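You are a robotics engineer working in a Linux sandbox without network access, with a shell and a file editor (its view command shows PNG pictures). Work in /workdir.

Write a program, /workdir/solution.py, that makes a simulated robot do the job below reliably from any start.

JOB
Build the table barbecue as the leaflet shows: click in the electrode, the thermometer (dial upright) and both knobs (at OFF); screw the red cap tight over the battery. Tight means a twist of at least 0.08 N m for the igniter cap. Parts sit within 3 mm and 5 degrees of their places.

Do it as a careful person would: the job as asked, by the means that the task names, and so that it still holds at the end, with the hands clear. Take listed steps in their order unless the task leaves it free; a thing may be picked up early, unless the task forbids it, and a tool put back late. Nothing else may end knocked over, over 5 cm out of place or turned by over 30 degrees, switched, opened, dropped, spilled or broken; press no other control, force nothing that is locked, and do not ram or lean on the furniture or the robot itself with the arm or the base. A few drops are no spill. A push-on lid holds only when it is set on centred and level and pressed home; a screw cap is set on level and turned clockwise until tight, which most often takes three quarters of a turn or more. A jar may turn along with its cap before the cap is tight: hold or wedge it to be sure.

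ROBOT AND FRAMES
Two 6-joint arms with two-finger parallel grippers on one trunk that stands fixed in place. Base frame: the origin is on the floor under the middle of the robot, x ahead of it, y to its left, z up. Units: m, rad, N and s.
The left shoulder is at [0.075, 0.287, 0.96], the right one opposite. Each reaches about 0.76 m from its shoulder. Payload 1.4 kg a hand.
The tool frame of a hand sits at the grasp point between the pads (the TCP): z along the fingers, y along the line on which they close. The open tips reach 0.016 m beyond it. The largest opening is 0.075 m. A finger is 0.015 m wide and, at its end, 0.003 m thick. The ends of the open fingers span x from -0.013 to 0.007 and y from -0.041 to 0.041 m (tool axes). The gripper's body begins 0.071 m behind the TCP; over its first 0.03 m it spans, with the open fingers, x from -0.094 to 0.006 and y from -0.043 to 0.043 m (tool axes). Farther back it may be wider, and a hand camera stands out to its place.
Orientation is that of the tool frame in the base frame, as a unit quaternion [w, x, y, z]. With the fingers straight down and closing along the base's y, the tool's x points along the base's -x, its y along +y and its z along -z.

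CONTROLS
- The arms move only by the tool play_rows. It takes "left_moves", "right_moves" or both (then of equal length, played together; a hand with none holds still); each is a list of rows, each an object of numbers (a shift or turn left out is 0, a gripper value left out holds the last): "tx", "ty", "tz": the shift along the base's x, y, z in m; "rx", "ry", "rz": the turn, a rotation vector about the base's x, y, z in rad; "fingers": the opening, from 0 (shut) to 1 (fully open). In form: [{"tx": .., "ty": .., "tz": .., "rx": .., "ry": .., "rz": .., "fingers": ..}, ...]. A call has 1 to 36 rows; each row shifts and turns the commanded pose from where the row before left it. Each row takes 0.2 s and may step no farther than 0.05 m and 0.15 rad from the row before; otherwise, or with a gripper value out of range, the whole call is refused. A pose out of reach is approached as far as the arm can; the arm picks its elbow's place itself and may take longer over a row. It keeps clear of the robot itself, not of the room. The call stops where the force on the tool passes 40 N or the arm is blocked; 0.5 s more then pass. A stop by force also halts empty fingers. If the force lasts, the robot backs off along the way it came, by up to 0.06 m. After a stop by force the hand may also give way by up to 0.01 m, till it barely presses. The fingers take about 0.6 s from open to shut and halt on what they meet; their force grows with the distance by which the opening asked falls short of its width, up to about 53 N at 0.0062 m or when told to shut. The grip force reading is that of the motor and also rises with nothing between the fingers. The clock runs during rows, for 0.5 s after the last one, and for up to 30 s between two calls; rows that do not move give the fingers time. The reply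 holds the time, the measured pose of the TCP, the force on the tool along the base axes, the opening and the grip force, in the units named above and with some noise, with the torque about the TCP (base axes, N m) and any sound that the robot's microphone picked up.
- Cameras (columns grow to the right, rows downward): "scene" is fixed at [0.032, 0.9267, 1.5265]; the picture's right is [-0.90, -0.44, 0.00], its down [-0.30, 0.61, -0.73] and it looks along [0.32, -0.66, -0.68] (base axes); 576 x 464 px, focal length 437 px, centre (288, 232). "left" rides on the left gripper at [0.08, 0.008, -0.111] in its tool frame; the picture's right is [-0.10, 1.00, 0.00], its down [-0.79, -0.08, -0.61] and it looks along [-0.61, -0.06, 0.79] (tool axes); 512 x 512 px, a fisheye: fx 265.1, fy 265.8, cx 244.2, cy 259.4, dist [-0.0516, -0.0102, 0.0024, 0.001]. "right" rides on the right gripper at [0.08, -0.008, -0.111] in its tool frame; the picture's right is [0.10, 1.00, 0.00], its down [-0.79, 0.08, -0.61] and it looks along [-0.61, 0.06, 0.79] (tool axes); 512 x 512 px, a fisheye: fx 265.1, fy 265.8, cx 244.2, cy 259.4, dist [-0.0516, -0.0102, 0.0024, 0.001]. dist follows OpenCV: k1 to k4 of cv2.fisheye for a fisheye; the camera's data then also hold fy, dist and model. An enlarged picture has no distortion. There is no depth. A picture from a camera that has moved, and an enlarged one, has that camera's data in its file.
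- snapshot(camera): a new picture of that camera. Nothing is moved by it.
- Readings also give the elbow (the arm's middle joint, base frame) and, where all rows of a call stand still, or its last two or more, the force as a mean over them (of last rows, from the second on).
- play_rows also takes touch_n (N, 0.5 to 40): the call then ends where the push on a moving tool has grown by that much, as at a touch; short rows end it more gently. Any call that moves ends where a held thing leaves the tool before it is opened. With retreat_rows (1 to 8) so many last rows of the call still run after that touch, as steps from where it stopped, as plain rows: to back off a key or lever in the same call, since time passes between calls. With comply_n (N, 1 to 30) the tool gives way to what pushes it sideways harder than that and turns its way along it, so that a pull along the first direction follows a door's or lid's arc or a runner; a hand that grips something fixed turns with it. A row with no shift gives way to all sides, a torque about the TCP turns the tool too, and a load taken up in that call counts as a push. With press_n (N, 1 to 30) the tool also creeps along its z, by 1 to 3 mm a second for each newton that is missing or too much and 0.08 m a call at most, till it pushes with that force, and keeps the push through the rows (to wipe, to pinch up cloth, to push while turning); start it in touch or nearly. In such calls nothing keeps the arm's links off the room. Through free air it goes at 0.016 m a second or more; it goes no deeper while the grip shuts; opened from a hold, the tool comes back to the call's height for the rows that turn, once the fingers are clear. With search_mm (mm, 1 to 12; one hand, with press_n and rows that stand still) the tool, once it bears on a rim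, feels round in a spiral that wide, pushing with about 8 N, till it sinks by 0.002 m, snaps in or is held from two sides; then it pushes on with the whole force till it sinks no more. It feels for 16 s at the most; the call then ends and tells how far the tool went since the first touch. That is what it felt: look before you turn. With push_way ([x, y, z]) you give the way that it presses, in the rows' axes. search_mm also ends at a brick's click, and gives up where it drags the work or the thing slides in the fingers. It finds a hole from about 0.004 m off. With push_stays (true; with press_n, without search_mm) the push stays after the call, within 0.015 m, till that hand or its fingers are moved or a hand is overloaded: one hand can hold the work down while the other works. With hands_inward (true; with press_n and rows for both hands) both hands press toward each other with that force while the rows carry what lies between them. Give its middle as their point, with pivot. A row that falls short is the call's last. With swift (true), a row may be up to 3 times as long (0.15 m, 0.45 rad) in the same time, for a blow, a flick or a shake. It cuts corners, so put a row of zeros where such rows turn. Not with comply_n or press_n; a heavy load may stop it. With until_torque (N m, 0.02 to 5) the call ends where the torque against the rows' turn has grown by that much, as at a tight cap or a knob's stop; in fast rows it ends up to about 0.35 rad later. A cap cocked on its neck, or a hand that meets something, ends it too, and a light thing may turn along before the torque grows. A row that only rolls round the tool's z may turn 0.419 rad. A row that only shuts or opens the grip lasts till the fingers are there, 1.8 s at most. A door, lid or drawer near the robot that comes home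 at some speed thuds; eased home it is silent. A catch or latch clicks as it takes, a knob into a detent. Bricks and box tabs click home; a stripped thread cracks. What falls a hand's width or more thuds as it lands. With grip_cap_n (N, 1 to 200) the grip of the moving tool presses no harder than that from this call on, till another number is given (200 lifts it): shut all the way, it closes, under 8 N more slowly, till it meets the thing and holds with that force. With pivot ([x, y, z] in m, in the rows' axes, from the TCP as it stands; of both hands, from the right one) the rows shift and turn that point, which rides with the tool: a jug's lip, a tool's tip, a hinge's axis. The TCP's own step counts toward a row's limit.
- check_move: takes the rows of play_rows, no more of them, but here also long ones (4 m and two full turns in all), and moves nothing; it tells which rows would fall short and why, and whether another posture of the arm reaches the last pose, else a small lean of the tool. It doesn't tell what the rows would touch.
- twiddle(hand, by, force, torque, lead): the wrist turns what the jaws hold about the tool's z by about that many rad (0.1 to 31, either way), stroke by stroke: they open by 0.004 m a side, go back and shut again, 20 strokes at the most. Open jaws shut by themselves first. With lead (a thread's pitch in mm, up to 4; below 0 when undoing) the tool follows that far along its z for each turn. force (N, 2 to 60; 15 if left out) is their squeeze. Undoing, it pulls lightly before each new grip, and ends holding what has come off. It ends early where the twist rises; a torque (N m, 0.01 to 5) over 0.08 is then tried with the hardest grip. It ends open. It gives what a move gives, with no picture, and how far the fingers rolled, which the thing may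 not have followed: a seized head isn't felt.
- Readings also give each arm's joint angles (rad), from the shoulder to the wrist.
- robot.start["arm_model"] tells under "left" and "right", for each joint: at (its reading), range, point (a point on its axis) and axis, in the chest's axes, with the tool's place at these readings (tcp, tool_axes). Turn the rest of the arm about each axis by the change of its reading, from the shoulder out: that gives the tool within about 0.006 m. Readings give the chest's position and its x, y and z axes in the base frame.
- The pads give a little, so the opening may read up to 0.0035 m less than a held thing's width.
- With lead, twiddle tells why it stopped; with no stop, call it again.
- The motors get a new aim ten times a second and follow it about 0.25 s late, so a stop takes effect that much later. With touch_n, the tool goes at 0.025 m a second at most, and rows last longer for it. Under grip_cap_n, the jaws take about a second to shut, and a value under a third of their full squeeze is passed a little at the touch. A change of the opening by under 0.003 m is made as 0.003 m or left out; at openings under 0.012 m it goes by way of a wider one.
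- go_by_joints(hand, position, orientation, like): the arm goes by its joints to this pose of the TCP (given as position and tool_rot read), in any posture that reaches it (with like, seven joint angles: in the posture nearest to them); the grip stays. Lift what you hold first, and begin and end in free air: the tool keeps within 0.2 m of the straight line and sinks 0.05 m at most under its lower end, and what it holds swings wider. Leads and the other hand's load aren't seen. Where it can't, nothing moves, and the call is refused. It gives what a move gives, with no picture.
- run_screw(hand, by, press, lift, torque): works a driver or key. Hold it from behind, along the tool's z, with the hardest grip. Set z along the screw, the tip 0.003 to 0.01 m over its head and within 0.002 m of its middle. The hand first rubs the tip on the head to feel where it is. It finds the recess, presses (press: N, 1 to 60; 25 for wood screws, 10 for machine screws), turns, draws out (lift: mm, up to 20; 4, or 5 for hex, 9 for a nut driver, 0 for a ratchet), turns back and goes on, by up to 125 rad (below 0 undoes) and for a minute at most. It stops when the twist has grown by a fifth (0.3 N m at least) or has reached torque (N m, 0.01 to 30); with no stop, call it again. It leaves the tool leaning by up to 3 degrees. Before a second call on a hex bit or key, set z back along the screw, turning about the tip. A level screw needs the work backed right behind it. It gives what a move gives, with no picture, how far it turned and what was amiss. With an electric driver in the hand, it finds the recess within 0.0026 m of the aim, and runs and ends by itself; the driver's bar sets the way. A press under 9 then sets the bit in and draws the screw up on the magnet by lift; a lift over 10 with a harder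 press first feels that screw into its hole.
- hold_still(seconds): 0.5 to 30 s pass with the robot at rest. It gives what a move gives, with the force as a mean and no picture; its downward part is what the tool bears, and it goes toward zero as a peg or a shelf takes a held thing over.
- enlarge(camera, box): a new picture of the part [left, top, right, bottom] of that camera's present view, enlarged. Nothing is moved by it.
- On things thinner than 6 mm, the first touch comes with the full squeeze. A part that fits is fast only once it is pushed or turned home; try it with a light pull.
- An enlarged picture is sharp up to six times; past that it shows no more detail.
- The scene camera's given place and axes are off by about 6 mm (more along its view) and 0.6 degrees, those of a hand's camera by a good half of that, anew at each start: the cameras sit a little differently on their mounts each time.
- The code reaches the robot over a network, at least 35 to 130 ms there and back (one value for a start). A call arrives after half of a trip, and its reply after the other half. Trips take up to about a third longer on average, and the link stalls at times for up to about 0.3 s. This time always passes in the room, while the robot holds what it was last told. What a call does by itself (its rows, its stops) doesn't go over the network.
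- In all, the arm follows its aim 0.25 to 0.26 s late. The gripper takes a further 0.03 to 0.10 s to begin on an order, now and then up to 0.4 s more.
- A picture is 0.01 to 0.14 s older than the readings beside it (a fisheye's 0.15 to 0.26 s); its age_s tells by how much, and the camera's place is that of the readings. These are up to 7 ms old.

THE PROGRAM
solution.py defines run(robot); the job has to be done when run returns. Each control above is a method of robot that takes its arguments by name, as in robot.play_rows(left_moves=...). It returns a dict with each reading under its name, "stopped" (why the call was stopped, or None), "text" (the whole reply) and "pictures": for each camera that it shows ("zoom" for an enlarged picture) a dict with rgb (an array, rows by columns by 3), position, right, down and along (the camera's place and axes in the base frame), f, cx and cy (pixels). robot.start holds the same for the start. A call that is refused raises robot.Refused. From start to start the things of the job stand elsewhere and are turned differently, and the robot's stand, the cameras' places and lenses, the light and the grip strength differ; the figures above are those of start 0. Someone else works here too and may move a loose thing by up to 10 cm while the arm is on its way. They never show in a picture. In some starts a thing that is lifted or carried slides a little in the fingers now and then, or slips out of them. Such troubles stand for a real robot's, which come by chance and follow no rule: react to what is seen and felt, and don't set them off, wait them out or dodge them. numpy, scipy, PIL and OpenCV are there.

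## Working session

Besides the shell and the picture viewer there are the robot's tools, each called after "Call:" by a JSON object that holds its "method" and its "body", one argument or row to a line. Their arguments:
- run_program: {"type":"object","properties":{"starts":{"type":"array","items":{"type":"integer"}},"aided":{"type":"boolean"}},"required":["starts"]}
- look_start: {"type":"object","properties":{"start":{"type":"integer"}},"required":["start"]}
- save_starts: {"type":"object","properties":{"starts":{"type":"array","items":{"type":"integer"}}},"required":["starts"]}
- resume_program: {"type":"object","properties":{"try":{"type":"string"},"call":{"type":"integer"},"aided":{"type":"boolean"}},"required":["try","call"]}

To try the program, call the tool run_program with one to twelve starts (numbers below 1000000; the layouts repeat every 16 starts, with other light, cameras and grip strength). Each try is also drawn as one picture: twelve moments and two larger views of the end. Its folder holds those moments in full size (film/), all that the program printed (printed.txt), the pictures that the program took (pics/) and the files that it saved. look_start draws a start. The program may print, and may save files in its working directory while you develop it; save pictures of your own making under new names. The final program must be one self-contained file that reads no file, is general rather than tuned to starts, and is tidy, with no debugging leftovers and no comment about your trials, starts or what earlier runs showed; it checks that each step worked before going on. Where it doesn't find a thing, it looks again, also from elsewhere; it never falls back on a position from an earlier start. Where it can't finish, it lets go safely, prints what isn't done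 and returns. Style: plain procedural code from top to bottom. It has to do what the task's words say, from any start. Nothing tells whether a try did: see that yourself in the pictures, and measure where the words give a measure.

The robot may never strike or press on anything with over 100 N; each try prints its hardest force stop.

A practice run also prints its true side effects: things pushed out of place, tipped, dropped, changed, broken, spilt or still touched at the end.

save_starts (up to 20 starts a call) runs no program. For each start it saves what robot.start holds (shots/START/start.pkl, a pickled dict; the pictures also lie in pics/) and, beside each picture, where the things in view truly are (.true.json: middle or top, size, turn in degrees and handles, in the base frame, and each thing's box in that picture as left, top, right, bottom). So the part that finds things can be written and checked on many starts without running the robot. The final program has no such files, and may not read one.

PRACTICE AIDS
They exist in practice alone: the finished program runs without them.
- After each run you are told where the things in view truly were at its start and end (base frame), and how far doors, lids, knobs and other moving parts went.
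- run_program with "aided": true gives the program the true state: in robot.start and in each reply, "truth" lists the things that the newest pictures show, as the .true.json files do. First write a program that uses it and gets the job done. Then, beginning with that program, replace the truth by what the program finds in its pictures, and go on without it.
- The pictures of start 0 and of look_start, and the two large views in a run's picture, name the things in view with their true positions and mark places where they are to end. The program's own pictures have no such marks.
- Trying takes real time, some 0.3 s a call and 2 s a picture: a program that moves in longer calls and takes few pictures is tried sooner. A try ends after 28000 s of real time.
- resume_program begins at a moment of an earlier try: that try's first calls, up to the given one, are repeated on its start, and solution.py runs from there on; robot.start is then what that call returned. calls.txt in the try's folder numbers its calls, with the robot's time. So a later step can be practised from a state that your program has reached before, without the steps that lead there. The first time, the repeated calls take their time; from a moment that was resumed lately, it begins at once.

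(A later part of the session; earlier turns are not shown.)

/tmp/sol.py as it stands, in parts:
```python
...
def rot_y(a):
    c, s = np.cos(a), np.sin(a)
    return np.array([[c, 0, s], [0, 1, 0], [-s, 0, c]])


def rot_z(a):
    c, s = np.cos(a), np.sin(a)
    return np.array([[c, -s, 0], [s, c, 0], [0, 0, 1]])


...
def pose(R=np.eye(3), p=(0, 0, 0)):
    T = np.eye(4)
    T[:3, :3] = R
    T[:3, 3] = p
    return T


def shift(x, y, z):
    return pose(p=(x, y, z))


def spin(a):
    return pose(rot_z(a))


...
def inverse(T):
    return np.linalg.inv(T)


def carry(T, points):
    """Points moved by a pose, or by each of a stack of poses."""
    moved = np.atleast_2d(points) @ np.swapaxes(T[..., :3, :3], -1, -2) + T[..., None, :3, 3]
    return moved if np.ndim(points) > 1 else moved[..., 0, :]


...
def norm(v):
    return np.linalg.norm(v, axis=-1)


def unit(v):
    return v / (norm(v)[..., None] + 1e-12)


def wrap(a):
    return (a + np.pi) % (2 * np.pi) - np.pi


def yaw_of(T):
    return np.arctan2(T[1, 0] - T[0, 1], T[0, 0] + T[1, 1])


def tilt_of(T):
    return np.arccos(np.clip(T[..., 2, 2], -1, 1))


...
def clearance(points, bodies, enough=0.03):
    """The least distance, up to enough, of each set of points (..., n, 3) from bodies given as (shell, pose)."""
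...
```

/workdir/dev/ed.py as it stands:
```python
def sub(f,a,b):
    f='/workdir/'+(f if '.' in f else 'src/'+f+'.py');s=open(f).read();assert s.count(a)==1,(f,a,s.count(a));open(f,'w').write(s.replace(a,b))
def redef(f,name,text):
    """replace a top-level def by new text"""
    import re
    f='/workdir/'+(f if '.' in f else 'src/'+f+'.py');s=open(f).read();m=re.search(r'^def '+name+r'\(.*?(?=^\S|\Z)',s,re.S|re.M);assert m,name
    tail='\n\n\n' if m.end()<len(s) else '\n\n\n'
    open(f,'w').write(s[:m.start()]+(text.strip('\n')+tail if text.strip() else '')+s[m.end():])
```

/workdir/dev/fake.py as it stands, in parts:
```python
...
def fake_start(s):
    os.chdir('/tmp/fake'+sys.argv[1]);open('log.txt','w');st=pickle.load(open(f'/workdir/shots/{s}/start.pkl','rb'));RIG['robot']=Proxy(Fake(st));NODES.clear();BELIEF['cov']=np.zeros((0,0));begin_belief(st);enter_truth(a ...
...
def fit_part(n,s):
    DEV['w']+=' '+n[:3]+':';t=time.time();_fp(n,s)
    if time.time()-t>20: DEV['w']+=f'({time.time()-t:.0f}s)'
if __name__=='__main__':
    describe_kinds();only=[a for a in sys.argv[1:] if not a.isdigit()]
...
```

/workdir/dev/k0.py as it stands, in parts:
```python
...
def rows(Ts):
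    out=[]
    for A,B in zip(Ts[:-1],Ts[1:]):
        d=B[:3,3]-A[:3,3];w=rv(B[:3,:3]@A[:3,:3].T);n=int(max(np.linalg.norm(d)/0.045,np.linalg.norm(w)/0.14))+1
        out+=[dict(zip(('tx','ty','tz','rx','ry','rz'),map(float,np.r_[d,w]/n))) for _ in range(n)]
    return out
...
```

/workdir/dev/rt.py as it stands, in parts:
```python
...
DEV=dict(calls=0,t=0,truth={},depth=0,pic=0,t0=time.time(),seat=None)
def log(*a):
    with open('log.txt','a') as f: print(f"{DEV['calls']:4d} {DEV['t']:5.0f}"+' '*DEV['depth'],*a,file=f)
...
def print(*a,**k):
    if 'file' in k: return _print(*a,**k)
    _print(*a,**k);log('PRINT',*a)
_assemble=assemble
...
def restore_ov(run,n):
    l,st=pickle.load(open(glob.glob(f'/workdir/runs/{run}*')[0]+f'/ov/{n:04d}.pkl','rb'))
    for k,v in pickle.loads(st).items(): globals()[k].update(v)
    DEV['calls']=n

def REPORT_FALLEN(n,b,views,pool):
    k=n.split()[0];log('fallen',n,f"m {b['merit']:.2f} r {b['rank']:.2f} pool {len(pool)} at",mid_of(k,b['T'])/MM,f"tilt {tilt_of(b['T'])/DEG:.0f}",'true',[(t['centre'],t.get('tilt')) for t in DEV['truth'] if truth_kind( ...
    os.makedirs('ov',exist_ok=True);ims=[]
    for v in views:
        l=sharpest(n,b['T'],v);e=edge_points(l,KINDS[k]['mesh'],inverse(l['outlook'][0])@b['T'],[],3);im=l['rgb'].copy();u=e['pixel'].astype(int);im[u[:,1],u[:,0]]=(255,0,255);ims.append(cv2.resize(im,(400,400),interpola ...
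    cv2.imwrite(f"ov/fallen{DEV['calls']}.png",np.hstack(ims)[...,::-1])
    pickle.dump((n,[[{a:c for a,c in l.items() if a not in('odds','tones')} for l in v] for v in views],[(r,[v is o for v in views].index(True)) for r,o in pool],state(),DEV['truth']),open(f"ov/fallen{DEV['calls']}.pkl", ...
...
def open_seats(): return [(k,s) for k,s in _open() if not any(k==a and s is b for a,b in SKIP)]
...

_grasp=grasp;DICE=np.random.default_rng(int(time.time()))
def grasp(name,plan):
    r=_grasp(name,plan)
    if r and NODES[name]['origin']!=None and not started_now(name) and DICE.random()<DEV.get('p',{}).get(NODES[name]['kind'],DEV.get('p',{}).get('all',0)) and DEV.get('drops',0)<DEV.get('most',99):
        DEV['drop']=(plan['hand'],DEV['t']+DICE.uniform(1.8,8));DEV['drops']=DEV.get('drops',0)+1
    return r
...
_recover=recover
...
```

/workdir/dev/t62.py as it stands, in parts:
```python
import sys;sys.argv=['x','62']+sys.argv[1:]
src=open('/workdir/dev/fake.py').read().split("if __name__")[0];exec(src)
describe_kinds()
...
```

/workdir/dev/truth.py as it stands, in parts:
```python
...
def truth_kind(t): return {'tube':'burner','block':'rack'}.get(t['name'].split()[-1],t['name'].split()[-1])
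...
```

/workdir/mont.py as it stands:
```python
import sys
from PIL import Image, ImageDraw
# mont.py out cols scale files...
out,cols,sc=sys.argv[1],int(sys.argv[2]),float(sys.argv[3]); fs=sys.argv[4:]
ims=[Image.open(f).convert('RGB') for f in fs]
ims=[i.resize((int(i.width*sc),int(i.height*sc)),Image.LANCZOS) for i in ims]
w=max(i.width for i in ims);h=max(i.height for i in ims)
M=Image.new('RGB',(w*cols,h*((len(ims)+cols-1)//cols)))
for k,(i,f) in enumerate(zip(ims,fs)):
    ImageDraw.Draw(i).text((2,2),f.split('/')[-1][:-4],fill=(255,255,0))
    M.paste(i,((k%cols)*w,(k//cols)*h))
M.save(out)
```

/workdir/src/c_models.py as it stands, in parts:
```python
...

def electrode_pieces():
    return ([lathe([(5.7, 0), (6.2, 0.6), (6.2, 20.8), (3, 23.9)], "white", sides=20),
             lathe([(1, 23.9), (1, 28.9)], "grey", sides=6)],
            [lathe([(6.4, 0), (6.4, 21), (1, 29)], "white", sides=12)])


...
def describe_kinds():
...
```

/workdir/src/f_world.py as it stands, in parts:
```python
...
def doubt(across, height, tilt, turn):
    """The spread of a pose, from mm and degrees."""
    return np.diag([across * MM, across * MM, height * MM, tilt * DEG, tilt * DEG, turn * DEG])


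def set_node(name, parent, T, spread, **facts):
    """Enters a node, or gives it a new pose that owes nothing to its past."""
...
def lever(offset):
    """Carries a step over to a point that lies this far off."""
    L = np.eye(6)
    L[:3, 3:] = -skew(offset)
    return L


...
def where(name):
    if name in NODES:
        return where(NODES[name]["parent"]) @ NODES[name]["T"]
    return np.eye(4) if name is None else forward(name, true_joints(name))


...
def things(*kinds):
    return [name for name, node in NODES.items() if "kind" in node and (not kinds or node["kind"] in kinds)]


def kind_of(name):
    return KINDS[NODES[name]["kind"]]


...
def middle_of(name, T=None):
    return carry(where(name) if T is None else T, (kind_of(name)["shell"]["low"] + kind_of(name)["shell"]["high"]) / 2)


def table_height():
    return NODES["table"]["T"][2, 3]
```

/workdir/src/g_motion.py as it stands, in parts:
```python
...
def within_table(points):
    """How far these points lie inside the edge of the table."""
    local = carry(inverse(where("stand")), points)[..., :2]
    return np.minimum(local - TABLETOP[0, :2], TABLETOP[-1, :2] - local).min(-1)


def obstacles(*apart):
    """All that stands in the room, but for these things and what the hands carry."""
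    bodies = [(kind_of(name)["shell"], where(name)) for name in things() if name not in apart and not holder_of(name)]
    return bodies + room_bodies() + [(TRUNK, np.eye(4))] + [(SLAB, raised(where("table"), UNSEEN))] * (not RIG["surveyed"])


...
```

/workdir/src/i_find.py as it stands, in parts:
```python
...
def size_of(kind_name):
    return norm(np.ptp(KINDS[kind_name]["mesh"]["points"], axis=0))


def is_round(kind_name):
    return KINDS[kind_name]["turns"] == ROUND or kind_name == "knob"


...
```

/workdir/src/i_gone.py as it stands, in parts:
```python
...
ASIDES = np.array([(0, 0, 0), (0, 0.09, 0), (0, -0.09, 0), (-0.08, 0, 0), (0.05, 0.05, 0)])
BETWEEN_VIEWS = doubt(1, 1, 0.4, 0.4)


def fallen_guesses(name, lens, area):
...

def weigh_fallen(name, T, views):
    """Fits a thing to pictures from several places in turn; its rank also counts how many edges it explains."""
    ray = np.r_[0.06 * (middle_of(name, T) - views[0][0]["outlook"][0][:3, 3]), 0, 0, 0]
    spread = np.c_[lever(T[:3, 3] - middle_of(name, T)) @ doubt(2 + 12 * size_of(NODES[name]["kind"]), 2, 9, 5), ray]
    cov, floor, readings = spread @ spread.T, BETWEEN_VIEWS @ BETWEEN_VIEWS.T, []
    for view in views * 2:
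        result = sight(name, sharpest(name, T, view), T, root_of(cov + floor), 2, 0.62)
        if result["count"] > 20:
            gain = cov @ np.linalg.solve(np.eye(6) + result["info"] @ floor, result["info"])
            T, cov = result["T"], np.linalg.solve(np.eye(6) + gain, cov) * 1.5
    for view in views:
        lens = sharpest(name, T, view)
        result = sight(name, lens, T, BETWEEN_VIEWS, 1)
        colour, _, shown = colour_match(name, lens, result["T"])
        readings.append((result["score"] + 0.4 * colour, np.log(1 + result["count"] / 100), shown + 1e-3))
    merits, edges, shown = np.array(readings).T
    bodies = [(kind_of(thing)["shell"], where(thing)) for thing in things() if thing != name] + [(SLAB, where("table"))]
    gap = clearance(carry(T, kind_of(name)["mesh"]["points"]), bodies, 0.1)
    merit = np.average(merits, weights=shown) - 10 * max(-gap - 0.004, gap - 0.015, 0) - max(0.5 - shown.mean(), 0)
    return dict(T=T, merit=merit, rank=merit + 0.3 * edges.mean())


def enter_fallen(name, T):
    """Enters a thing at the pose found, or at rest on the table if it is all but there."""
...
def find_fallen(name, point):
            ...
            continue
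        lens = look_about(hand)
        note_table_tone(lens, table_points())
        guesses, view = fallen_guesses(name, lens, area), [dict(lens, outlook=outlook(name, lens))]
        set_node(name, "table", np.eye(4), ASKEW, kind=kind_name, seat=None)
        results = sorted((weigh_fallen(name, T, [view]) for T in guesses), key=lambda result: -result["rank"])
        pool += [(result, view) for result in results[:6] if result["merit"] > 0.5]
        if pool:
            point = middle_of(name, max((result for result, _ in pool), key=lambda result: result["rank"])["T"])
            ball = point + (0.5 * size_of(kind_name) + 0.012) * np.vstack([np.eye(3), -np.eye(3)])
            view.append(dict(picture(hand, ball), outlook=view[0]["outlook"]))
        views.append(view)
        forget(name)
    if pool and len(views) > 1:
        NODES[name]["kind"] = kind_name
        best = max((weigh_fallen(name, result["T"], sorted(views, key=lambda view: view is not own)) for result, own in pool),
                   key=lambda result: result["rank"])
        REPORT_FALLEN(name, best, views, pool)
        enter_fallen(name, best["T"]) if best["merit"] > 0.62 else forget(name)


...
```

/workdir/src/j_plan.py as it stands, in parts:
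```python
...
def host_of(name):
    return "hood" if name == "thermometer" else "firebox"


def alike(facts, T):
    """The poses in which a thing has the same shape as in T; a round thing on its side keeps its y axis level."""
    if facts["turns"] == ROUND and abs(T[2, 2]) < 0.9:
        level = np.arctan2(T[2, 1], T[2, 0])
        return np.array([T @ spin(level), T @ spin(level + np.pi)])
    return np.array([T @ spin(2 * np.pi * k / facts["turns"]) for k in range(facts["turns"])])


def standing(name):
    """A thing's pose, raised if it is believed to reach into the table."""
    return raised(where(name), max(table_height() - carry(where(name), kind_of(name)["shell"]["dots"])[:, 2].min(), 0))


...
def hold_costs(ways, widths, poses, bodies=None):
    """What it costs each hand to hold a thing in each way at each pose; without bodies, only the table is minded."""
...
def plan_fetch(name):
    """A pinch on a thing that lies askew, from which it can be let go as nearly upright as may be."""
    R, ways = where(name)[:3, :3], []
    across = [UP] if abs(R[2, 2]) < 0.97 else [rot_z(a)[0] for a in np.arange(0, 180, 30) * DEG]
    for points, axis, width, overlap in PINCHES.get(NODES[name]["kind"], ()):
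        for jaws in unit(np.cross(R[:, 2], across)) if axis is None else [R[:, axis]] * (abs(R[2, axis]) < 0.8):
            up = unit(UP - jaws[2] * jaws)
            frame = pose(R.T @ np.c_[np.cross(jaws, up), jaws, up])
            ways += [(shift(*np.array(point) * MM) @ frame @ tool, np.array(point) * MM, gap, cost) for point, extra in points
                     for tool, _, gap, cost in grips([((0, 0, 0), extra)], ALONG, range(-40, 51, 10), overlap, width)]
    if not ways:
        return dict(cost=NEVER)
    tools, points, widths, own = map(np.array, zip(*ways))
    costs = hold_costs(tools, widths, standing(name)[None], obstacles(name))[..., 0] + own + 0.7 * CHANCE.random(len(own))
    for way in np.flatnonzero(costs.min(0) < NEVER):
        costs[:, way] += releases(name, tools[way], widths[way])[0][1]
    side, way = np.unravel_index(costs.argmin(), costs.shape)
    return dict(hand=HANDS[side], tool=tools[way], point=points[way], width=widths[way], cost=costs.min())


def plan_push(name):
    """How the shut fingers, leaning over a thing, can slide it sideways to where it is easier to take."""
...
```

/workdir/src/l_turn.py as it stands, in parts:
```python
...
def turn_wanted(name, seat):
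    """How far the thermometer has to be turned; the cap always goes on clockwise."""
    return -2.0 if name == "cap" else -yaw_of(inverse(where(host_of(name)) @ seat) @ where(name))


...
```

View /workdir/runs/047_start56/ov/fallen278.png

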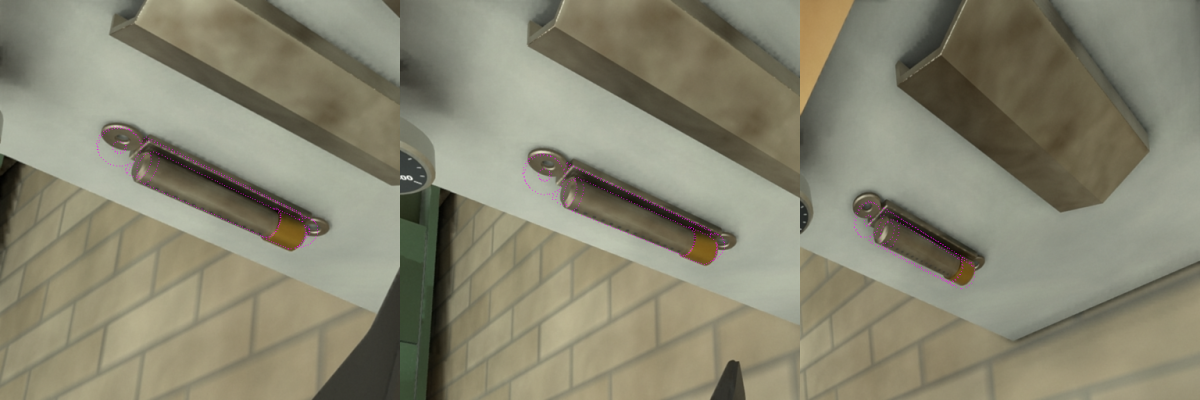

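```bash
cd /workdir; cat > dev/slips.py <<'E'
import pickle,glob,numpy as np,os,sys
for d in sorted(glob.glob('/workdir/runs/0[3-9]?_*')):
    if not os.path.exists(d+'/rec.pkl'): continue
    r=pickle.load(open(d+'/rec.pkl','rb')) or []
    last={}
    for c,n,k,rep in r:
        if n!='play_rows': continue
        h='left' if 'left_moves' in k else 'right';rows=k[h+'_moves']
        if rows[0].get('fingers')==0 and 'grip_cap_n' in k: last[h]=(rep['time_s'],np.array(rep[h+'_position']),rep[h+'_finger_gap'],c)
        if 'left the tool' in (rep.get('stopped') or '') or 'left' in (rep.get('stopped') or '')[5:] and 'tool' in rep['stopped']:
            t,p,g,c0=last[h];print(os.path.basename(d),c,f"dt {rep['time_s']-t:.1f} calls {c-c0} gap {g*1000:.0f}",np.rint((rep[h+'_position']-p)*1000),rep['stopped'][:70],rep.get('heard'))
E
python dev/slips.py; sed -n '346,389p' src/i_find.py
```

```text
034_start12 448 dt 6.0 calls 4 gap 28 [  8. -11.  -1.] stopped in row 5 (left hand): the held thing left the tool; the comman None
040_start35 166 dt 8.6 calls 5 gap 56 [ 19. -30. 216.] stopped in row 9 (left hand): the held thing left the tool; the comman None
041_start33 377 dt 34.2 calls 26 gap 19 [204. 380.  41.] stopped in row 3 (left hand): the force on the tool passed its limit a None
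041_start36 261 dt 7.7 calls 6 gap 19 [ 2.  0. 76.] stopped in row 1 (right hand): the held thing left the tool; the comma None
041_start36 285 dt 3.3 calls 2 gap 19 [ 1. -0. 34.] stopped in row 3 (right hand): the held thing left the tool; the comma None
045_start50 272 dt 4.5 calls 4 gap 19 [ 2.  0. 65.] stopped in row 3 (right hand): the held thing left the tool; the comma None
045_start51 609 dt 5.3 calls 4 gap 50 [  5.  -0. 124.] stopped in row 5 (left hand): the held thing left the tool; the comman None
045_start51 1375 dt 89.4 calls 46 gap 27 [-65. -61.  10.] stopped in row 6 (left hand): the force on the tool passed its limit a None
045_start51 1378 dt 96.1 calls 49 gap 27 [  65. -256.  151.] stopped in row 2 (left hand): the force on the tool passed its limit a None
045_start51 1381 dt 100.7 calls 52 gap 27 [  70. -261.  154.] stopped in row 6 (left hand): the force on the tool passed its limit a None
def look_about(hand):
    """Takes a wide picture and checks what is known against it; a loose thing that is not in its place is lost."""
    lens, camera = picture(hand), hand + " camera"
    if take_bearings(lens) is False and calibrated(hand):
        find_firebox_anew(lens)
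    for name in things(*STOCK, "stand") * calibrated(hand):
        offset = carry(inverse(where(camera)), middle_of(name))
        if name == "stand":
            observe(name, lens, least=0.55)
        elif NODES[name]["parent"] == "table" and name != "firebox" and norm(offset) < 0.36 and unit(offset)[2] > 0.68:
            if share_in_view(name, lens) > 0.6 and observe(name, lens, tries=3) is False and not look_closely(name, hand):
                lose(name)
    return lens


def scan(hand):
    """Looks about and searches the middle of the picture for what is missing."""
    lens, camera = look_about(hand), hand + " camera"
    if not load_of(hand):
        find_own_fingers(hand, lens)
    note_table_tone(lens, table_points())
    for kind_name in STOCK:
        points = table_in_view(hand)
        if len(points) and "tone" in NODES[camera] and (kind_name == "firebox" or calibrated(hand)):
            find_in(lens, kind_name, points)


def scan_from(hand, point, turn):
    try:
        travel(hand, view_of(hand, point, turn))
    except Trouble:
        return
    scan(hand)


def survey(rounds, wanted):
    """Looks over the table from a set of places, turned anew in each round, till the things wanted are found."""
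    for extra in rounds:
        for hand, x, y, turn in VIEWS:
            if extra and not set(missing()) & set(wanted):
                return
            scan_from(hand, carry(where("stand"), np.array([x - extra / 20, y, 0.03])), turn + extra)
```

```bash
cd /workdir; cat > /tmp/e.py <<'E'
exec(open('/workdir/dev/ed.py').read())
sub('j_plan','''        for jaws in unit(np.cross(R[:, 2], across)) if axis is None else [R[:, axis]] * (abs(R[2, axis]) < 0.8):
            up = unit(UP - jaws[2] * jaws)
''','''        for jaws in unit(np.cross(R[:, 2], across)) if axis is None else [R[:, axis]]:
            if abs(jaws[2]) > 0.8:
                continue
            up = unit(UP - jaws[2] * jaws)
''')
sub('i_gone','''BETWEEN_VIEWS = doubt(1, 1, 0.4, 0.4)
''','''BETWEEN_VIEWS = doubt(1, 1, 0.4, 0.4)
TIPPED = {"cup": (90, 180), "burner": (97, -97), "tent": (153.6,), "knob": (100, 180), "cap": (90, 180)}
''')
sub('i_gone','''def weigh_fallen(name, T, views):
    """Fits a thing to pictures from several places in turn; its rank also counts how many edges it explains."""
    ray = np.r_[0.06 * (middle_of(name, T) - views[0][0]["outlook"][0][:3, 3]), 0, 0, 0]
    spread = np.c_[lever(T[:3, 3] - middle_of(name, T)) @ doubt(2 + 12 * size_of(NODES[name]["kind"]), 2, 9, 5), ray]
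''','''def resting_like(name, T):
    """The poses at rest on the table, right way up or not, of a thing that is seen about this pose."""
    facts, kind_name, poses = kind_of(name), NODES[name]["kind"], []
    length = np.cross(UP, T[:3, 2]) if is_round(kind_name) else T[:3, 1]
    for tilt in [tilt_of(rest) for rest in facts["rests"]] + list(np.radians(TIPPED.get(kind_name, ()))):
        for half in (0, np.pi)[:1 + (kind_name in ("burner", "hood") or abs(np.sin(tilt)) > 0.1)]:
            S = spin(np.arctan2(-length[0], length[1]) + half) @ pose(rot_y(tilt))
            place = carry(inverse(where("table")), middle_of(name, T)) - middle_of(name, S)
            poses.append(where("table") @ shift(*place[:2], -carry(S, facts["mesh"]["points"])[:, 2].min()) @ S)
    return poses


def weigh_fallen(name, T, views, at_rest=False):
    """Fits a thing to pictures from several places in turn; its rank also counts how many edges it explains, and that
    it lies askew only where something props it."""
    ray = np.r_[0.06 * (middle_of(name, T) - views[0][0]["outlook"][0][:3, 3]), 0, 0, 0]
    spread = doubt(4, 0.7, 0.5, 5) if at_rest else doubt(2 + 12 * size_of(NODES[name]["kind"]), 2, 9, 5)
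    spread = np.c_[lever(T[:3, 3] - middle_of(name, T)) @ spread, ray * (not at_rest)]
''')
sub('i_gone','''    bodies = [(kind_of(thing)["shell"], where(thing)) for thing in things() if thing != name] + [(SLAB, where("table"))]
    gap = clearance(carry(T, kind_of(name)["mesh"]["points"]), bodies, 0.1)
    merit = np.average(merits, weights=shown) - 10 * max(-gap - 0.004, gap - 0.015, 0) - max(0.5 - shown.mean(), 0)
    return dict(T=T, merit=merit, rank=merit + 0.3 * edges.mean())
''','''    dots = carry(T, np.vstack([kind_of(name)["mesh"]["points"], kind_of(name)["shell"]["dots"]]))
    prop = clearance(dots, [(kind_of(thing)["shell"], where(thing)) for thing in things() if thing != name], 0.1)
    gap = min(prop, dots[:, 2].min() - table_height())
    merit = np.average(merits, weights=shown) - 10 * max(-gap - 0.004, gap - 0.015, 0) - max(0.5 - shown.mean(), 0)
    return dict(T=T, merit=merit, rank=merit + 0.3 * edges.mean() + (0.15 if at_rest else 0.07 * (prop < 4 * MM)))
''')
sub('i_gone','''                   key=lambda result: result["rank"])
        REPORT_FALLEN''','''                   key=lambda result: result["rank"])
        if middle_of(name, best["T"])[2] < table_height() + 0.04:
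            best = max([best] + [weigh_fallen(name, T, views, True) for T in resting_like(name, best["T"])],
                       key=lambda result: result["rank"])
        REPORT_FALLEN''')
sub('dev/fake.py','_grasp=grasp\ndef grasp(n,p): DEV[\'width\']=p[\'width\'];DEV[\'w\']+=\'.\';return _grasp(n,p)','_grasp3=grasp\ndef grasp(n,p): DEV[\'width\']=p[\'width\'];DEV[\'w\']+=\'.\';return _grasp3(n,p)')
E
python /tmp/e.py; cat > dev/t66.py <<'E'
import sys
exec(open('/workdir/dev/rt.py').read())
describe_kinds()
for f in sys.argv[1:]:
    n,views,pool,st,truth=pickle.load(open(f,'rb'))
    for k,v in pickle.loads(st).items(): globals()[k].update(v)
    k=n.split()[0];t=time.time()
    R=[weigh_fallen(n,r['T'],sorted(views,key=lambda v:v is not views[o])) for r,o in pool];best=max(R,key=lambda r:r['rank']);t1=time.time()-t
    S=[weigh_fallen(n,T,views,True) for T in resting_like(n,best['T'])]
    sh=lambda r:f"{r['rank']:.2f}/{r['merit']:.2f}@{tilt_of(r['T'])/DEG:.0f}"
    print(f[-40:],n,'free',sh(best),'rest',*map(sh,S),f'{t1:.0f} {time.time()-t-t1:.0f}s','true',[(t['centre'],t.get('tilt')) for t in truth if truth_kind(t)==k and norm(np.array(t['centre'])-middle_of(n,best['T']))<.03])
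E
python dev/t66.py runs/04[5-9]*/ov/fallen*.pkl
```

```text
runs/045_start50/ov/fallen286.pkl burner 1 free 1.32/0.96@1 rest 1.46/0.95@1 1.11/0.59@1 1.04/0.53@93 0.78/0.27@98 1.05/0.54@99 0.75/0.24@92 6 2s true [([0.574, -0.108, 0.751], 0)]
runs/045_start51/ov/fallen620.pkl tent 3 free 1.33/1.08@0 rest 1.49/1.08@0 0.90/0.42@150 1.08/0.58@156 15 3s true [([0.608, 0.013, 0.751], 0)]
runs/047_start55/ov/fallen246.pkl burner 2 free 1.15/0.76@1 rest 1.38/0.84@2 0.95/0.41@2 0.78/0.28@95 0.69/0.18@94 0.91/0.39@95 0.74/0.22@95 9 3s true [([0.366, -0.022, 0.751], 0)]
runs/047_start55/ov/fallen485.pkl tent 1 free 1.44/1.08@1 rest 1.58/1.08@1 1.21/0.61@155 1.21/0.61@160 16 3s true [([0.375, -0.002, 0.751], 0)]
runs/047_start55/ov/fallen513.pkl tent 1 free 1.57/1.20@0 rest -0.81/-0.96@0 0.00/-0.28@154 0.07/-0.13@154 22 2s true [([0.477, 0.127, 0.823], 0)]
runs/047_start56/ov/fallen278.pkl burner 2 free 1.06/0.70@39 rest 1.36/0.84@1 1.05/0.54@1 0.86/0.33@95 0.54/0.04@103 0.62/0.12@103 0.77/0.26@97 6 3s true [([0.607, -0.238, 0.751], 0)]
```

```bash
cd /workdir; cat > dev/fake2.py <<'E'
# fallen parts offline: python dev/fake2.py tag kind tilt layouts...
import sys
src=open('/workdir/dev/fake.py').read().split("if __name__")[0];exec(src)
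COM={'electrode':(0,0,11),'cup':(0,0,7),'burner':(0,0,10),'tent':(0,0,12.5),'grate':(0,0,6.5),'knob':(0,0,11),'battery':(0,0,25),'cap':(0,0,14),'hood':(0,0,45),'thermometer':(0,0,29)}
def settle(k,T):
    P=KINDS[k]['mesh']['points']-np.array(COM[k])*MM;R=T[:3,:3].copy()
    for _ in range(400):
        c=[rot(np.array([np.cos(a),np.sin(a),0])*.01)@R for a in np.arange(16)*np.pi/8];h=[-(P@r[2]).min() for r in c];i=np.argmin(h)
        if h[i]>-(P@R[2]).min()-1e-6: break
        R=c[i]
    m=carry(T,np.array(COM[k])*MM);m[2]=table_height()-(P@R[2]).min();return pose(R,m-R@np.array(COM[k])*MM)
_lose=lose;LAST={}
def lose(n,f=False): LAST[n]=settle(NODES[n]['kind'],where(n));_lose(n,f)
def search(w):
    for n in list(LOST):
        NODES[n]['kind']=n.split()[0];enter_fallen(n,LAST[n]);del LOST[n];DEV['w']+=f"[{tilt_of(LAST[n])/DEG:.0f}]"
def scan_from(*a): pass
_pr=print
def print(*a,**k):
    if 'file' in k or k.get('flush'): return _pr(*a,**k)
    DEV['w']+='!'+str(a[0]).split(': ')[-1][-22:]+'!'
def recover(*a): _recover(*a)
describe_kinds();rng=np.random.default_rng(1)
for spec in sys.argv[2:]:
  k,tilt=spec.split(':');tilt=float(tilt)
  for s in rng.choice(16,int(os.environ.get('N',4)),replace=False):
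    fake_start(s);DEV['w']='';t=time.time();FALLEN.clear();LOST.clear();RIG['daring']=0
    for f in KINDS.values():
        if 'shunned' in f: f['shunned']*=0
    n0=things(k)[rng.integers(len(things(k)))]
    for kk in SEATS:
        rest=[n for n in things(kk) if n!=n0]
        for n,seat in zip(rest,SEATS[kk]['seats']):
            if list(SEATS).index(kk)<=list(SEATS).index(k): set_node(n,host_of(n),seat,SEATED,seat=seat)
            else: NODES[n]['seat']=seat
    m=middle_of(n0)
    for _ in range(50):
        S=pose(rot_z(rng.uniform(0,6.3) if is_round(k) else yaw_of(where(n0))+rng.normal()*.3)@rot_y(tilt*DEG));S[:3,3]=m+np.r_[rng.normal(size=2)*.02,0]-middle_of(n0,S);S=settle(k,S)
        d=carry(S,KINDS[k]['shell']['dots'])
        if clearance(d,obstacles(n0))>.002 and within_table(d).min()>0: break
    enter_fallen(n0,S);DEV['w']+=f"[{tilt_of(S)/DEG:.0f}]"
    try: _assemble()
    except Exception: _pr(traceback.format_exc()[-500:])
    print(spec,s,np.rint(middle_of(n0,S)[:2]/MM) if 'kind' in NODES[n0] else '',DEV['w'][:200],'FAIL' if open_seats() else 'ok',f"{time.time()-t:.0f}s",flush=True)
E
(python dev/fake2.py 100 cup:180 burner:97 tent:154 knob:180 > /tmp/fa.txt 2>&1 & python dev/fake2.py 101 knob:100 cap:90 cap:180 battery:90 electrode:90 thermometer:180 > /tmp/fb.txt 2>&1; wait); cat /tmp/fa.txt /tmp/fb.txt | cut -c1-260
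```

```text
cup:180 11 [358. -11.] [180] cup:l.[0] cup:l. ok 9s
cup:180 7 [324.   2.] [180] cup:l.[0] cup:l. ok 8s
cup:180 15 [307. 109.] [180] cup:r.[0] cup:l. ok 6s
cup:180 6 [265.  58.] [180] cup:l.[90] cup:r.l. ok 19s
burner:97 6 [ 471. -190.] [96] bur:r.[0] bur:l. ok 15s
burner:97 12 [ 481. -192.] [98] bur:r.[32] bur:!e is no way to hold it! bur:!e is no way to hold it! bur:!e is no way to hold it! bur:l.l. ok 13s
burner:97 2 [568. -99.] [98] bur:r.[21] bur:!e is no way to hold it! bur:!e is no way to hold it! bur:l. ok 9s
burner:97 13 [ 678. -308.] [98] bur:r.[0] bur:l. ok 10s
tent:154 13 [495. -33.] [154] ten:!e is no way to hold it! ten:!e is no way to hold it! ten:!e is no way to hold it! ten:!e is no way to hold it! ten:!e is no way to hold it! ten:!e is no way to hold it! ten:!e is no way to  FAIL 1s
tent:154 11 [ 552. -121.] [154] ten:!e is no way to hold it! ten:!e is no way to hold it! ten:l.[0] ten:r.l. ok 11s
tent:154 8 [ 567. -129.] [154] ten:!e is no way to hold it! ten:!e is no way to hold it! ten:l.[0] ten:l. ok 9s
tent:154 5 [ 527. -154.] [154] ten:!e is no way to hold it! ten:!e is no way to hold it! ten:l.[0] ten:l. ok 10s
knob:180 13 [ 277. -228.] [174] kno:r.[100] kno:r.[0] kno:l. ok 15s
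knob:180 2 [351. -83.] [174] kno:l.[100] kno:l.[0] kno:l. ok 14s
knob:180 4 [ 366. -146.] [174] kno:l.[100] kno:l.[0] kno:l.l. ok 15s
knob:180 11 [ 302. -199.] [174] kno:r.[100] kno:r.[0] kno:l. ok 18s
knob:100 11 [ 294. -207.] [100] kno:r.[0] kno:l. ok 10s
knob:100 7 [343. -62.] [100] kno:r.[0] kno:l. ok 9s
knob:100 15 [ 269. -159.] [100] kno:r.[0] kno:l. ok 8s
knob:100 6 [204. -58.] [100] kno:r.[100] kno:r.[0] kno:l. ok 18s
cap:90 0 [ 276. -273.] [90] cap:r.[90] cap:l.[0] cap:l. ok 12s
cap:90 3 [ 564. -204.] [90] cap:r.[0] cap:l. ok 5s
cap:90 11 [298. 157.] [90] cap:!e is no way to hold it! cap:!e is no way to hold it! cap:!e is no way to hold it! cap:!e is no way to hold it! cap:!e is no way to hold it! cap:!e is no way to hold it! cap:!e is no way to h FAIL 1s
cap:90 5 [263. -27.] [90] cap:l.[0] cap:l. ok 6s
cap:180 7 [ 445. -233.] [180] cap:r.[90] cap:l.[0] cap:l. ok 13s
cap:180 12 [244. 161.] [180] cap:r.[90] cap:r.[0] cap:l. ok 13s
cap:180 10 [ 289. -251.] [180] cap:l.[90] cap:l.[0] cap:l. ok 12s
cap:180 4 [ 375. -267.] [180] cap:l.[90] cap:l.[0] cap:l. ok 10s
battery:90 15 [409. -53.] [90] bat:r.l.l. ok 4s
battery:90 14 [ 344. -192.] [90] bat:r.l. ok 2s
battery:90 8 [314. -50.] [90] bat:l.l. ok 2s
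battery:90 0 [ 722. -156.] [90] bat:!e is no way to hold it! bat:!e is no way to hold it! bat:!e is no way to hold it! bat:!e is no way to hold it! bat:!e is no way to hold it! bat:!e is no way to hold it! bat:!e is no way to h FAIL 2s
electrode:90 7 [392. -95.] [90] ele:r.l. ok 3s
electrode:90 9 [ 249. -116.] [90] ele:r.l. ok 4s
electrode:90 1 [498.  64.] [90] ele:!e is no way to hold it! ele:!e is no way to hold it! ele:l.r.l. ok 5s
electrode:90 5 [ 445. -159.] [90] ele:r.l. ok 3s
thermometer:180 2 [442. -53.] [180] the:r.l.l.. ok 4s
thermometer:180 10 [ 434. -208.] [180] the:r.l.. ok 4s
thermometer:180 12 [ 350. -166.] [180] the:r.l.l.. ok 7s
thermometer:180 4 [ 435. -136.] [180] the:r.l.. ok 3s
```

```bash
cd /workdir; cat dev/truth.py; cat > dev/moves.py <<'E'
import sys,re
exec(open('/workdir/dev/rt.py').read())
describe_kinds()
for d in sorted(glob.glob('/workdir/runs/04[0-9]_*')+glob.glob('/workdir/runs/0[5-9]?_*')):
    if not os.path.exists(d+'/log.txt'): continue
    L=open(d+'/log.txt').read().split('\n');s=int(d.split('start')[1].split('_')[0])
    for i,l in enumerate(L):
        if 'not where it was' in l and 'PRINT' in l:
            n0=int(l.split()[0]);name=[m for m in L[:i] if 'LOSE' in m][-1].split('LOSE ')[1].strip()
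            ovs=sorted(int(os.path.basename(f)[:4]) for f in glob.glob(d+'/ov/[0-9]*.pkl'))
            try:
                restore_ov(os.path.basename(d),max(o for o in ovs if o<=n0));A=where(name)
                n1=next(int(m.split()[0]) for m in L[i:] if 'see '+name in m and ' Z True' in m and int(m.split()[0])>n0+3)
                restore_ov(os.path.basename(d),n1);B=where(name)
            except Exception as e: print(os.path.basename(d),n0,name,'?');continue
            dots=carry(B,kind_of(name)['shell']['dots'])
            print(os.path.basename(d),n0,name,np.rint(middle_of(name,A)[:2]/MM),'->',np.rint(middle_of(name,B)[:2]/MM),'dist %.0f turn %.0f clear %.0f edge %.0f'%(norm(middle_of(name,A)-middle_of(name,B))/MM,wrap(yaw_of(B@inverse(A)))/DEG,clearance(dots,obstacles(name),.1)/MM,within_table(dots).min()/MM))
E
python dev/moves.py
```

```text
ROOM={0:(.716,.203),1:(.766,.253),2:(.766,.253),3:(.766,.203),4:(.766,.203),5:(.716,.103),6:(.616,.253),7:(.716,.203),8:(.766,.203),9:(.666,.203),10:(.716,.203),11:(.716,.253),12:(.666,.253),13:(.716,.153),14:(.716,.253),15:(.716,.203)}
STAND={0:(.232,.028),1:(.257,.013),2:(.28,.02),3:(.243,-.015),4:(.261,-.03),5:(.22,.003),6:(.209,.008),7:(.287,-.02),8:(.25,.013),9:(.218,.02),10:(.222,-.018),11:(.241,.036),12:(.252,.002),13:(.248,-.026),14:(.233,.024),15:(.24,-.018)}
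def all_truth(s):
    T={}
    for f in glob.glob(f'/workdir/shots/{s%16}/pics/*.true.json'):
        for t in json.load(open(f))['things']: T[t['name'],tuple(t['centre'])]=t
    return list(T.values())
def truth_kind(t): return {'tube':'burner','block':'rack'}.get(t['name'].split()[-1],t['name'].split()[-1])
def truth_pose(t):
    k=truth_kind(t);T=pose(rot_z(t['yaw']*DEG),[*t['centre'][:2],t['foot_top_z'][0]-.74])
    if k=='firebox': T=T@shift(0,.0305,0)
    if k=='knob': T=T@shift(0,-.001,0)
    if k in('electrode','thermometer','battery'): T=pose(rot_z(t['yaw']*DEG)@rot_y(t['tilt']*DEG),np.array(t['centre'])-[0,0,.74])@shift(0,0,-t['size'][2]/2)
    elif t.get('tilt',0)>2: T=T@pose(rot_y(t['tilt']*DEG))
    return T
def enter_truth(tr,s,sd=1):
    RIG['surveyed']=True
    cnt={}
    for t in tr:
        k=truth_kind(t);cnt[k]=cnt.get(k,0)+1;n=k+(f' {cnt[k]}' if k in('burner','tent','grate','knob') else '')
        set_node(n,'table',truth_pose(t),doubt(sd,.1,.05,sd),kind=k,wander=WANDERS.get(k,ON_TABLE),seat=None)
        if k=='firebox': set_node('stand','table',shift(*ROOM[s%16],0)@shift(.0124,.0064,0),doubt(8,0,0,.5),kind='stand',wander=doubt(0,0,0,0))
040_start35 63 electrode [500.  31.] -> [500.  29.] dist 2 turn 4 clear 17 edge 203
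042_start38 869 cap [ 188. -222.] -> [ 187. -222.] dist 1 turn -0 clear 7 edge 10
042_start38 882 cap [ 188. -222.] -> [ 187. -222.] dist 1 turn 2 clear 7 edge 10
042_start38 1334 thermometer ?
042_start44 169 cup [326.  53.] -> [270.  95.] dist 70 turn -1 clear 16 edge 35
043_start49 92 electrode ?
045_start50 896 knob 2 [ 367. -209.] -> [ 400. -204.] dist 33 turn -2 clear 12 edge 27
045_start51 81 electrode [391. 315.] -> [532. 399.] dist 195 turn -169 clear 50 edge 240
047_start55 200 burner 2 [367. -19.] -> [449. -41.] dist 85 turn -6 clear -1 edge 181
047_start56 155 burner 2 [ 596. -271.] -> [ 643. -252.] dist 50 turn 2 clear 70 edge 40
```

```bash
cd /workdir; W=150 ./lg 047_start55 180 232 | grep -vE '  > |see (firebox|stand|hood|grate|cap|knob|battery|thermo|rack)|friction' | head -60; python mont.py v/a.png 2 0.9 runs/047_start55/ov/0199.png runs/047_start55/ov/0203.png 2>&1 | tail -1; ls runs/047_start55/ov | sed -n '95,115p' | grep png | tr '\n' ' '
```

```text
 180 310 see burner 2 180 Z True 0.74 209 -0.2 0.4 0.4 |0.1 -0.1 -0.4
 180 310 held -0.4 0.4 0.3 |-0.1 -1.1 0.4
 180 310 SAVE took burner 2 real 237
 180 310 SET_DOWN burner 2 table [365. -20. 0.]
 180 310 TRAVEL right [365. -21. 787.] tilt 1
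 184 317 see burner 2 184 W True 0.66 203 0.0 -0.1 -0.2 |-0.1 -0.2 -0.1
 184 317 home_in 0 calls [2.5 -0.3 1.3] -> [2.5 -0.3 1.3] rot [0.1 -0.6 -0.5]
 186 320 > [0.8 -0.2 -2.] did [1.8 0.3 -1.8] at [0.5 0.5 12.1] F [-1.7 -1.2 0.4] 
 187 322 > [-0.3 -0.3 -2.] did [0.3 0.5 -1.7] at [0.8 1. 10.5] F [-2.1 -1.2 -0.] 
 188 323 > [-0.5 -0.6 -2.] did [0.4 -0.5 -0.7] at [1.2 0.5 9.8] F [-0.4 0. 0.9] 
 189 324 > [-0. -0. -2.] did [0. 0.1 -0.5] at [1.2 0.5 9.3] F [-2.2 -2.1 5.6] 
 190 325 > [0. 0. 0.8] did [2. 1.9 1.2] at [3.2 2.4 10.5] F [-1.8 -1.1 -0.2] 
 190 325 lower 5 calls [-1.4 0.3 13.9] -> [3.2 2.4 10.5] rot [0.1 0.1 -0.]
 190 325 LET_GO burner 2
 194 330 see burner 2 194 W True 0.59 240 -1.2 -2.7 -0.1 |-0.1 -0.2 -0.2
 195 330 see burner 2 195 Z True 0.62 241 0.1 -0.0 0.0 |-0.1 0.0 0.1
 195 330 SAVE down burner 2 real 249
 195 330 TAKE burner 2 left cost 0.9
 195 330 TRAVEL left [362. -10. 787.] tilt 5
 195 330 TRAVEL right [230. -490. 890.] tilt 0
 199 341 see burner 2 199 W False 0.05 204 0.0 0.0 -0.0 |0.0 0.0 0.0
 200 341 see burner 2 200 Z False 0.06 207 0.0 0.0 -0.0 |0.0 0.0 0.0
 200 341 LOSE burner 2
 200 341 TROUBLE take it is not where it was
 200 341 PRINT burner: it is not where it was
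 200 341 RECOVER burner
 200 341 BACK_OFF left
 206 350 SEARCH ['firebox']
 206 350 TRAVEL left [358. -19. 946.] tilt 11
 208 352 cand burner 2 208 W m 0.89 s 0.60 c 0.74 b 0.63 v 1.00 err 7 1
 209 352 cand burner 2 209 Z m 0.85 s 0.62 c 0.58 b 0.70 v 1.00 err 7 0
 209 352 stand now [-0.6 -8.1] missing 0
 209 352 TRUE burner [449. -43. 0.] tilt 0
 209 352 TAKE burner 2 right cost 3.9
 209 352 TRAVEL right [449. -42. 787.] tilt 0
 209 352 TRAVEL left [220. 480. 970.] tilt 0
 213 366 see burner 2 213 W True 0.57 234 1.2 0.3 0.0 |-0.1 -0.2 0.0
 214 366 see burner 2 214 Z True 0.62 231 -0.0 0.1 -0.0 |-0.0 0.0 0.0
 214 366 home_in 0 calls [1.4 -1. -0.8] -> [1.4 -1. -0.8] rot [-0.5 -0.5 -0.2]
 216 368 see burner 2 216 Z True 0.61 228 0.1 0.1 0.4 |0.1 -0.1 0.1
 216 368 home_in 0 calls [0.6 -0.7 -0.2] -> [0.6 -0.7 -0.2] rot [-0.1 -0. -0.4]
 217 370 > [-0.4 0.4 -4.] did [1.7 2.6 -3.8] at [2.4 1.9 7.9] F [-1.6 -0.9 0.5] 
 218 371 > [-1.4 -1.2 -4.] did [-2.2 -1.3 -4.] at [0.2 0.6 4.] F [-2.6 -1.2 0.6] 
 219 372 > [-0.1 -0.3 -4.] w [-1. 0. 0.] did [-0.1 -1.1 -3.2] at [0.1 -0.6 0.8] F [-0.5 0. 1.] 
 220 374 > [-0.1 0.3 -1.3] w [-0.3 0. 0.] did [-0.1 0.4 -1.2] at [-0. -0.1 -0.4] F [-0.4 -0.3 1.] 
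 220 374 lower 4 calls [0.6 -0.7 11.8] -> [-0. -0.1 -0.4] rot [-0.1 0.5 0.]
 224 378 see burner 2 224 Z True 0.65 217 0.3 0.6 -0.0 |0.1 -0.2 0.3
 224 378 held 0.6 0.5 -2.4 |-0.2 -0.1 -0.3
 224 378 SAVE took burner 2 real 276
 224 378 SET_DOWN burner 2 table [365. -20. 0.]
 224 378 TRAVEL right [365. -21. 784.] tilt 0
 226 381 see burner 2 226 W True 0.61 206 -0.0 -0.2 -0.3 |-0.1 -0.0 -0.1
 226 381 home_in 0 calls [0. 0.3 0.6] -> [0. 0.3 0.6] rot [0. 0.1 -0.]
 227 383 INJECT burner 2 held at [363.7 -20. 758.1]
 229 386 LOSE burner 2
 229 386 TROUBLE set_down it slipped out
 229 386 PRINT burner: it slipped out
 229 386 RECOVER burner
 229 386 BACK_OFF right
 File "<string>", line 133, in dev_run
FileNotFoundError: [Errno 2] No such file or directory: 'runs/047_start55/ov/0203.png'
0105.png 0106.png 0108.png 0110.png 0111.png 0120.png 0121.png 0127.png 0130.png 0131.png 
```

```bash
cd /workdir; cat > dev/fake3.py <<'E'
# random moves by someone: which leave no plan?  python dev/fake3.py tag seed count [kinds]
import sys
src=open('/workdir/dev/fake.py').read().split("if __name__")[0];exec(src)
describe_kinds();rng=np.random.default_rng(int(sys.argv[2]));kinds=sys.argv[4:] or 'electrode cup burner burner tent tent tent grate knob knob battery cap hood thermometer'.split()
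def setup(s,k,rng):
    fake_start(s);FALLEN.clear();LOST.clear();RIG['daring']=0
    order=list(things(k));rng.shuffle(order);done=rng.integers(len(order));n0=order[done]
    seats=[T for kk,T in open_seats() if kk==k]
    for kk in list(SEATS)[:list(SEATS).index(k)]:
        for n,seat in zip(things(kk),SEATS[kk]['seats']): set_node(n,host_of(n),seat,SEATED,seat=seat)
    for n,seat in zip(order[:done],seats): set_node(n,host_of(n),seat,SEATED,seat=seat)
    T=NODES[n0]['T']
    for _ in range(60):
        a=rng.uniform(0,6.28);S=shift(*rng.uniform(.03,.1)*np.array([np.cos(a),np.sin(a),0]))@T
        d=carry(where('table')@S,KINDS[k]['shell']['dots'])
        if clearance(d,obstacles(n0))>.001 and within_table(d).min()>0 and all(clearance(carry(where(o),kind_of(o)['shell']['dots']),[(KINDS[k]['shell'],where('table')@S)])>.001 for o in things() if o!=n0): break
    else: return None
    NODES[n0]['T']=S;return n0,seats[done]
if __name__=='__main__':
  for i in range(int(sys.argv[3])):
    s=rng.integers(16);k=kinds[rng.integers(len(kinds))];seed=rng.integers(1e6);r=setup(s,k,np.random.default_rng(seed))
    if not r or k=='thermometer' and tilt_of(where(r[0]))<.3: continue
    n,seat=r;facts=kind_of(n);st=alike(facts,standing(n));out=[]
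    for dar in(0,1):
        RIG['daring']=dar;out.append((hold_costs(facts['tools'],facts['widths'],st,obstacles(n))+facts['costs'][:,None]).min())
        if out[-1]<NEVER: break
    RIG['daring']=0;free=(hold_costs(facts['tools'],facts['widths'],st)+facts['costs'][:,None]).min()
    push=plan_push(n)['cost'] if out[0]>3.5 else 0
    d=carry(where(n),facts['shell']['dots']);near=min((o for o in things() if o!=n),key=lambda o:clearance(d,[(kind_of(o)['shell'],where(o))],.1))
    print(k,s,seed,np.rint(middle_of(n)[:2]/MM),'cost',*['%.1f'%min(c,99) for c in out],'free %.1f push %.1f'%(min(free,99),min(push,99)),near,'%.0f'%(clearance(d,[(kind_of(near)['shell'],where(near))],.1)/MM),'BAD' if min(out[0],push if out[0]>3.5 else 99)>50 else '',flush=True)
E
time (python dev/fake3.py 100 1 150 > /tmp/fa.txt 2>&1 & python dev/fake3.py 101 2 150 > /tmp/fb.txt 2>&1; wait); cat /tmp/fa.txt /tmp/fb.txt | wc -l; cat /tmp/fa.txt /tmp/fb.txt | grep -E 'BAD|Error' | sort | cut -c1-120
```

```text
288
burner 14 784564 [ 486. -182.] cost 99.0 3.2 free 0.0 push 99.0 burner 1 6 BAD
cap 12 251267 [286. 236.] cost 99.0 99.0 free 0.0 push 99.0 firebox 22 BAD
cap 12 873345 [291. 180.] cost 99.0 99.0 free 0.0 push 99.0 firebox 22 BAD
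cup 1 967784 [403. 285.] cost 99.0 99.0 free 0.0 push 99.0 firebox 23 BAD
electrode 1 865588 [441.  68.] cost 99.0 6.0 free 0.0 push 99.0 knob 1 9 BAD
electrode 2 952029 [405. 121.] cost 99.0 99.0 free 0.0 push 99.0 firebox 34 BAD
knob 9 625225 [344. 144.] cost 99.0 99.0 free 0.0 push 99.0 firebox 8 BAD
tent 13 866135 [527.  -2.] cost 99.0 99.0 free 0.3 push 99.0 firebox 11 BAD
tent 2 460252 [617.  80.] cost 99.0 99.0 free 0.5 push 99.0 firebox 11 BAD
tent 2 674689 [510.  78.] cost 99.0 99.0 free 0.1 push 99.0 firebox 12 BAD
tent 2 969925 [627.  75.] cost 99.0 9.4 free 0.6 push 99.0 stand 3 BAD
tent 3 486175 [542.  45.] cost 99.0 99.0 free 0.2 push 99.0 firebox 5 BAD
tent 4 839881 [531. 111.] cost 99.0 99.0 free 0.1 push 99.0 firebox 18 BAD
tent 6 196169 [361.  96.] cost 99.0 99.0 free 0.0 push 99.0 firebox 9 BAD
real	0m12.597s
user	0m23.061s
sys	0m0.990s
```

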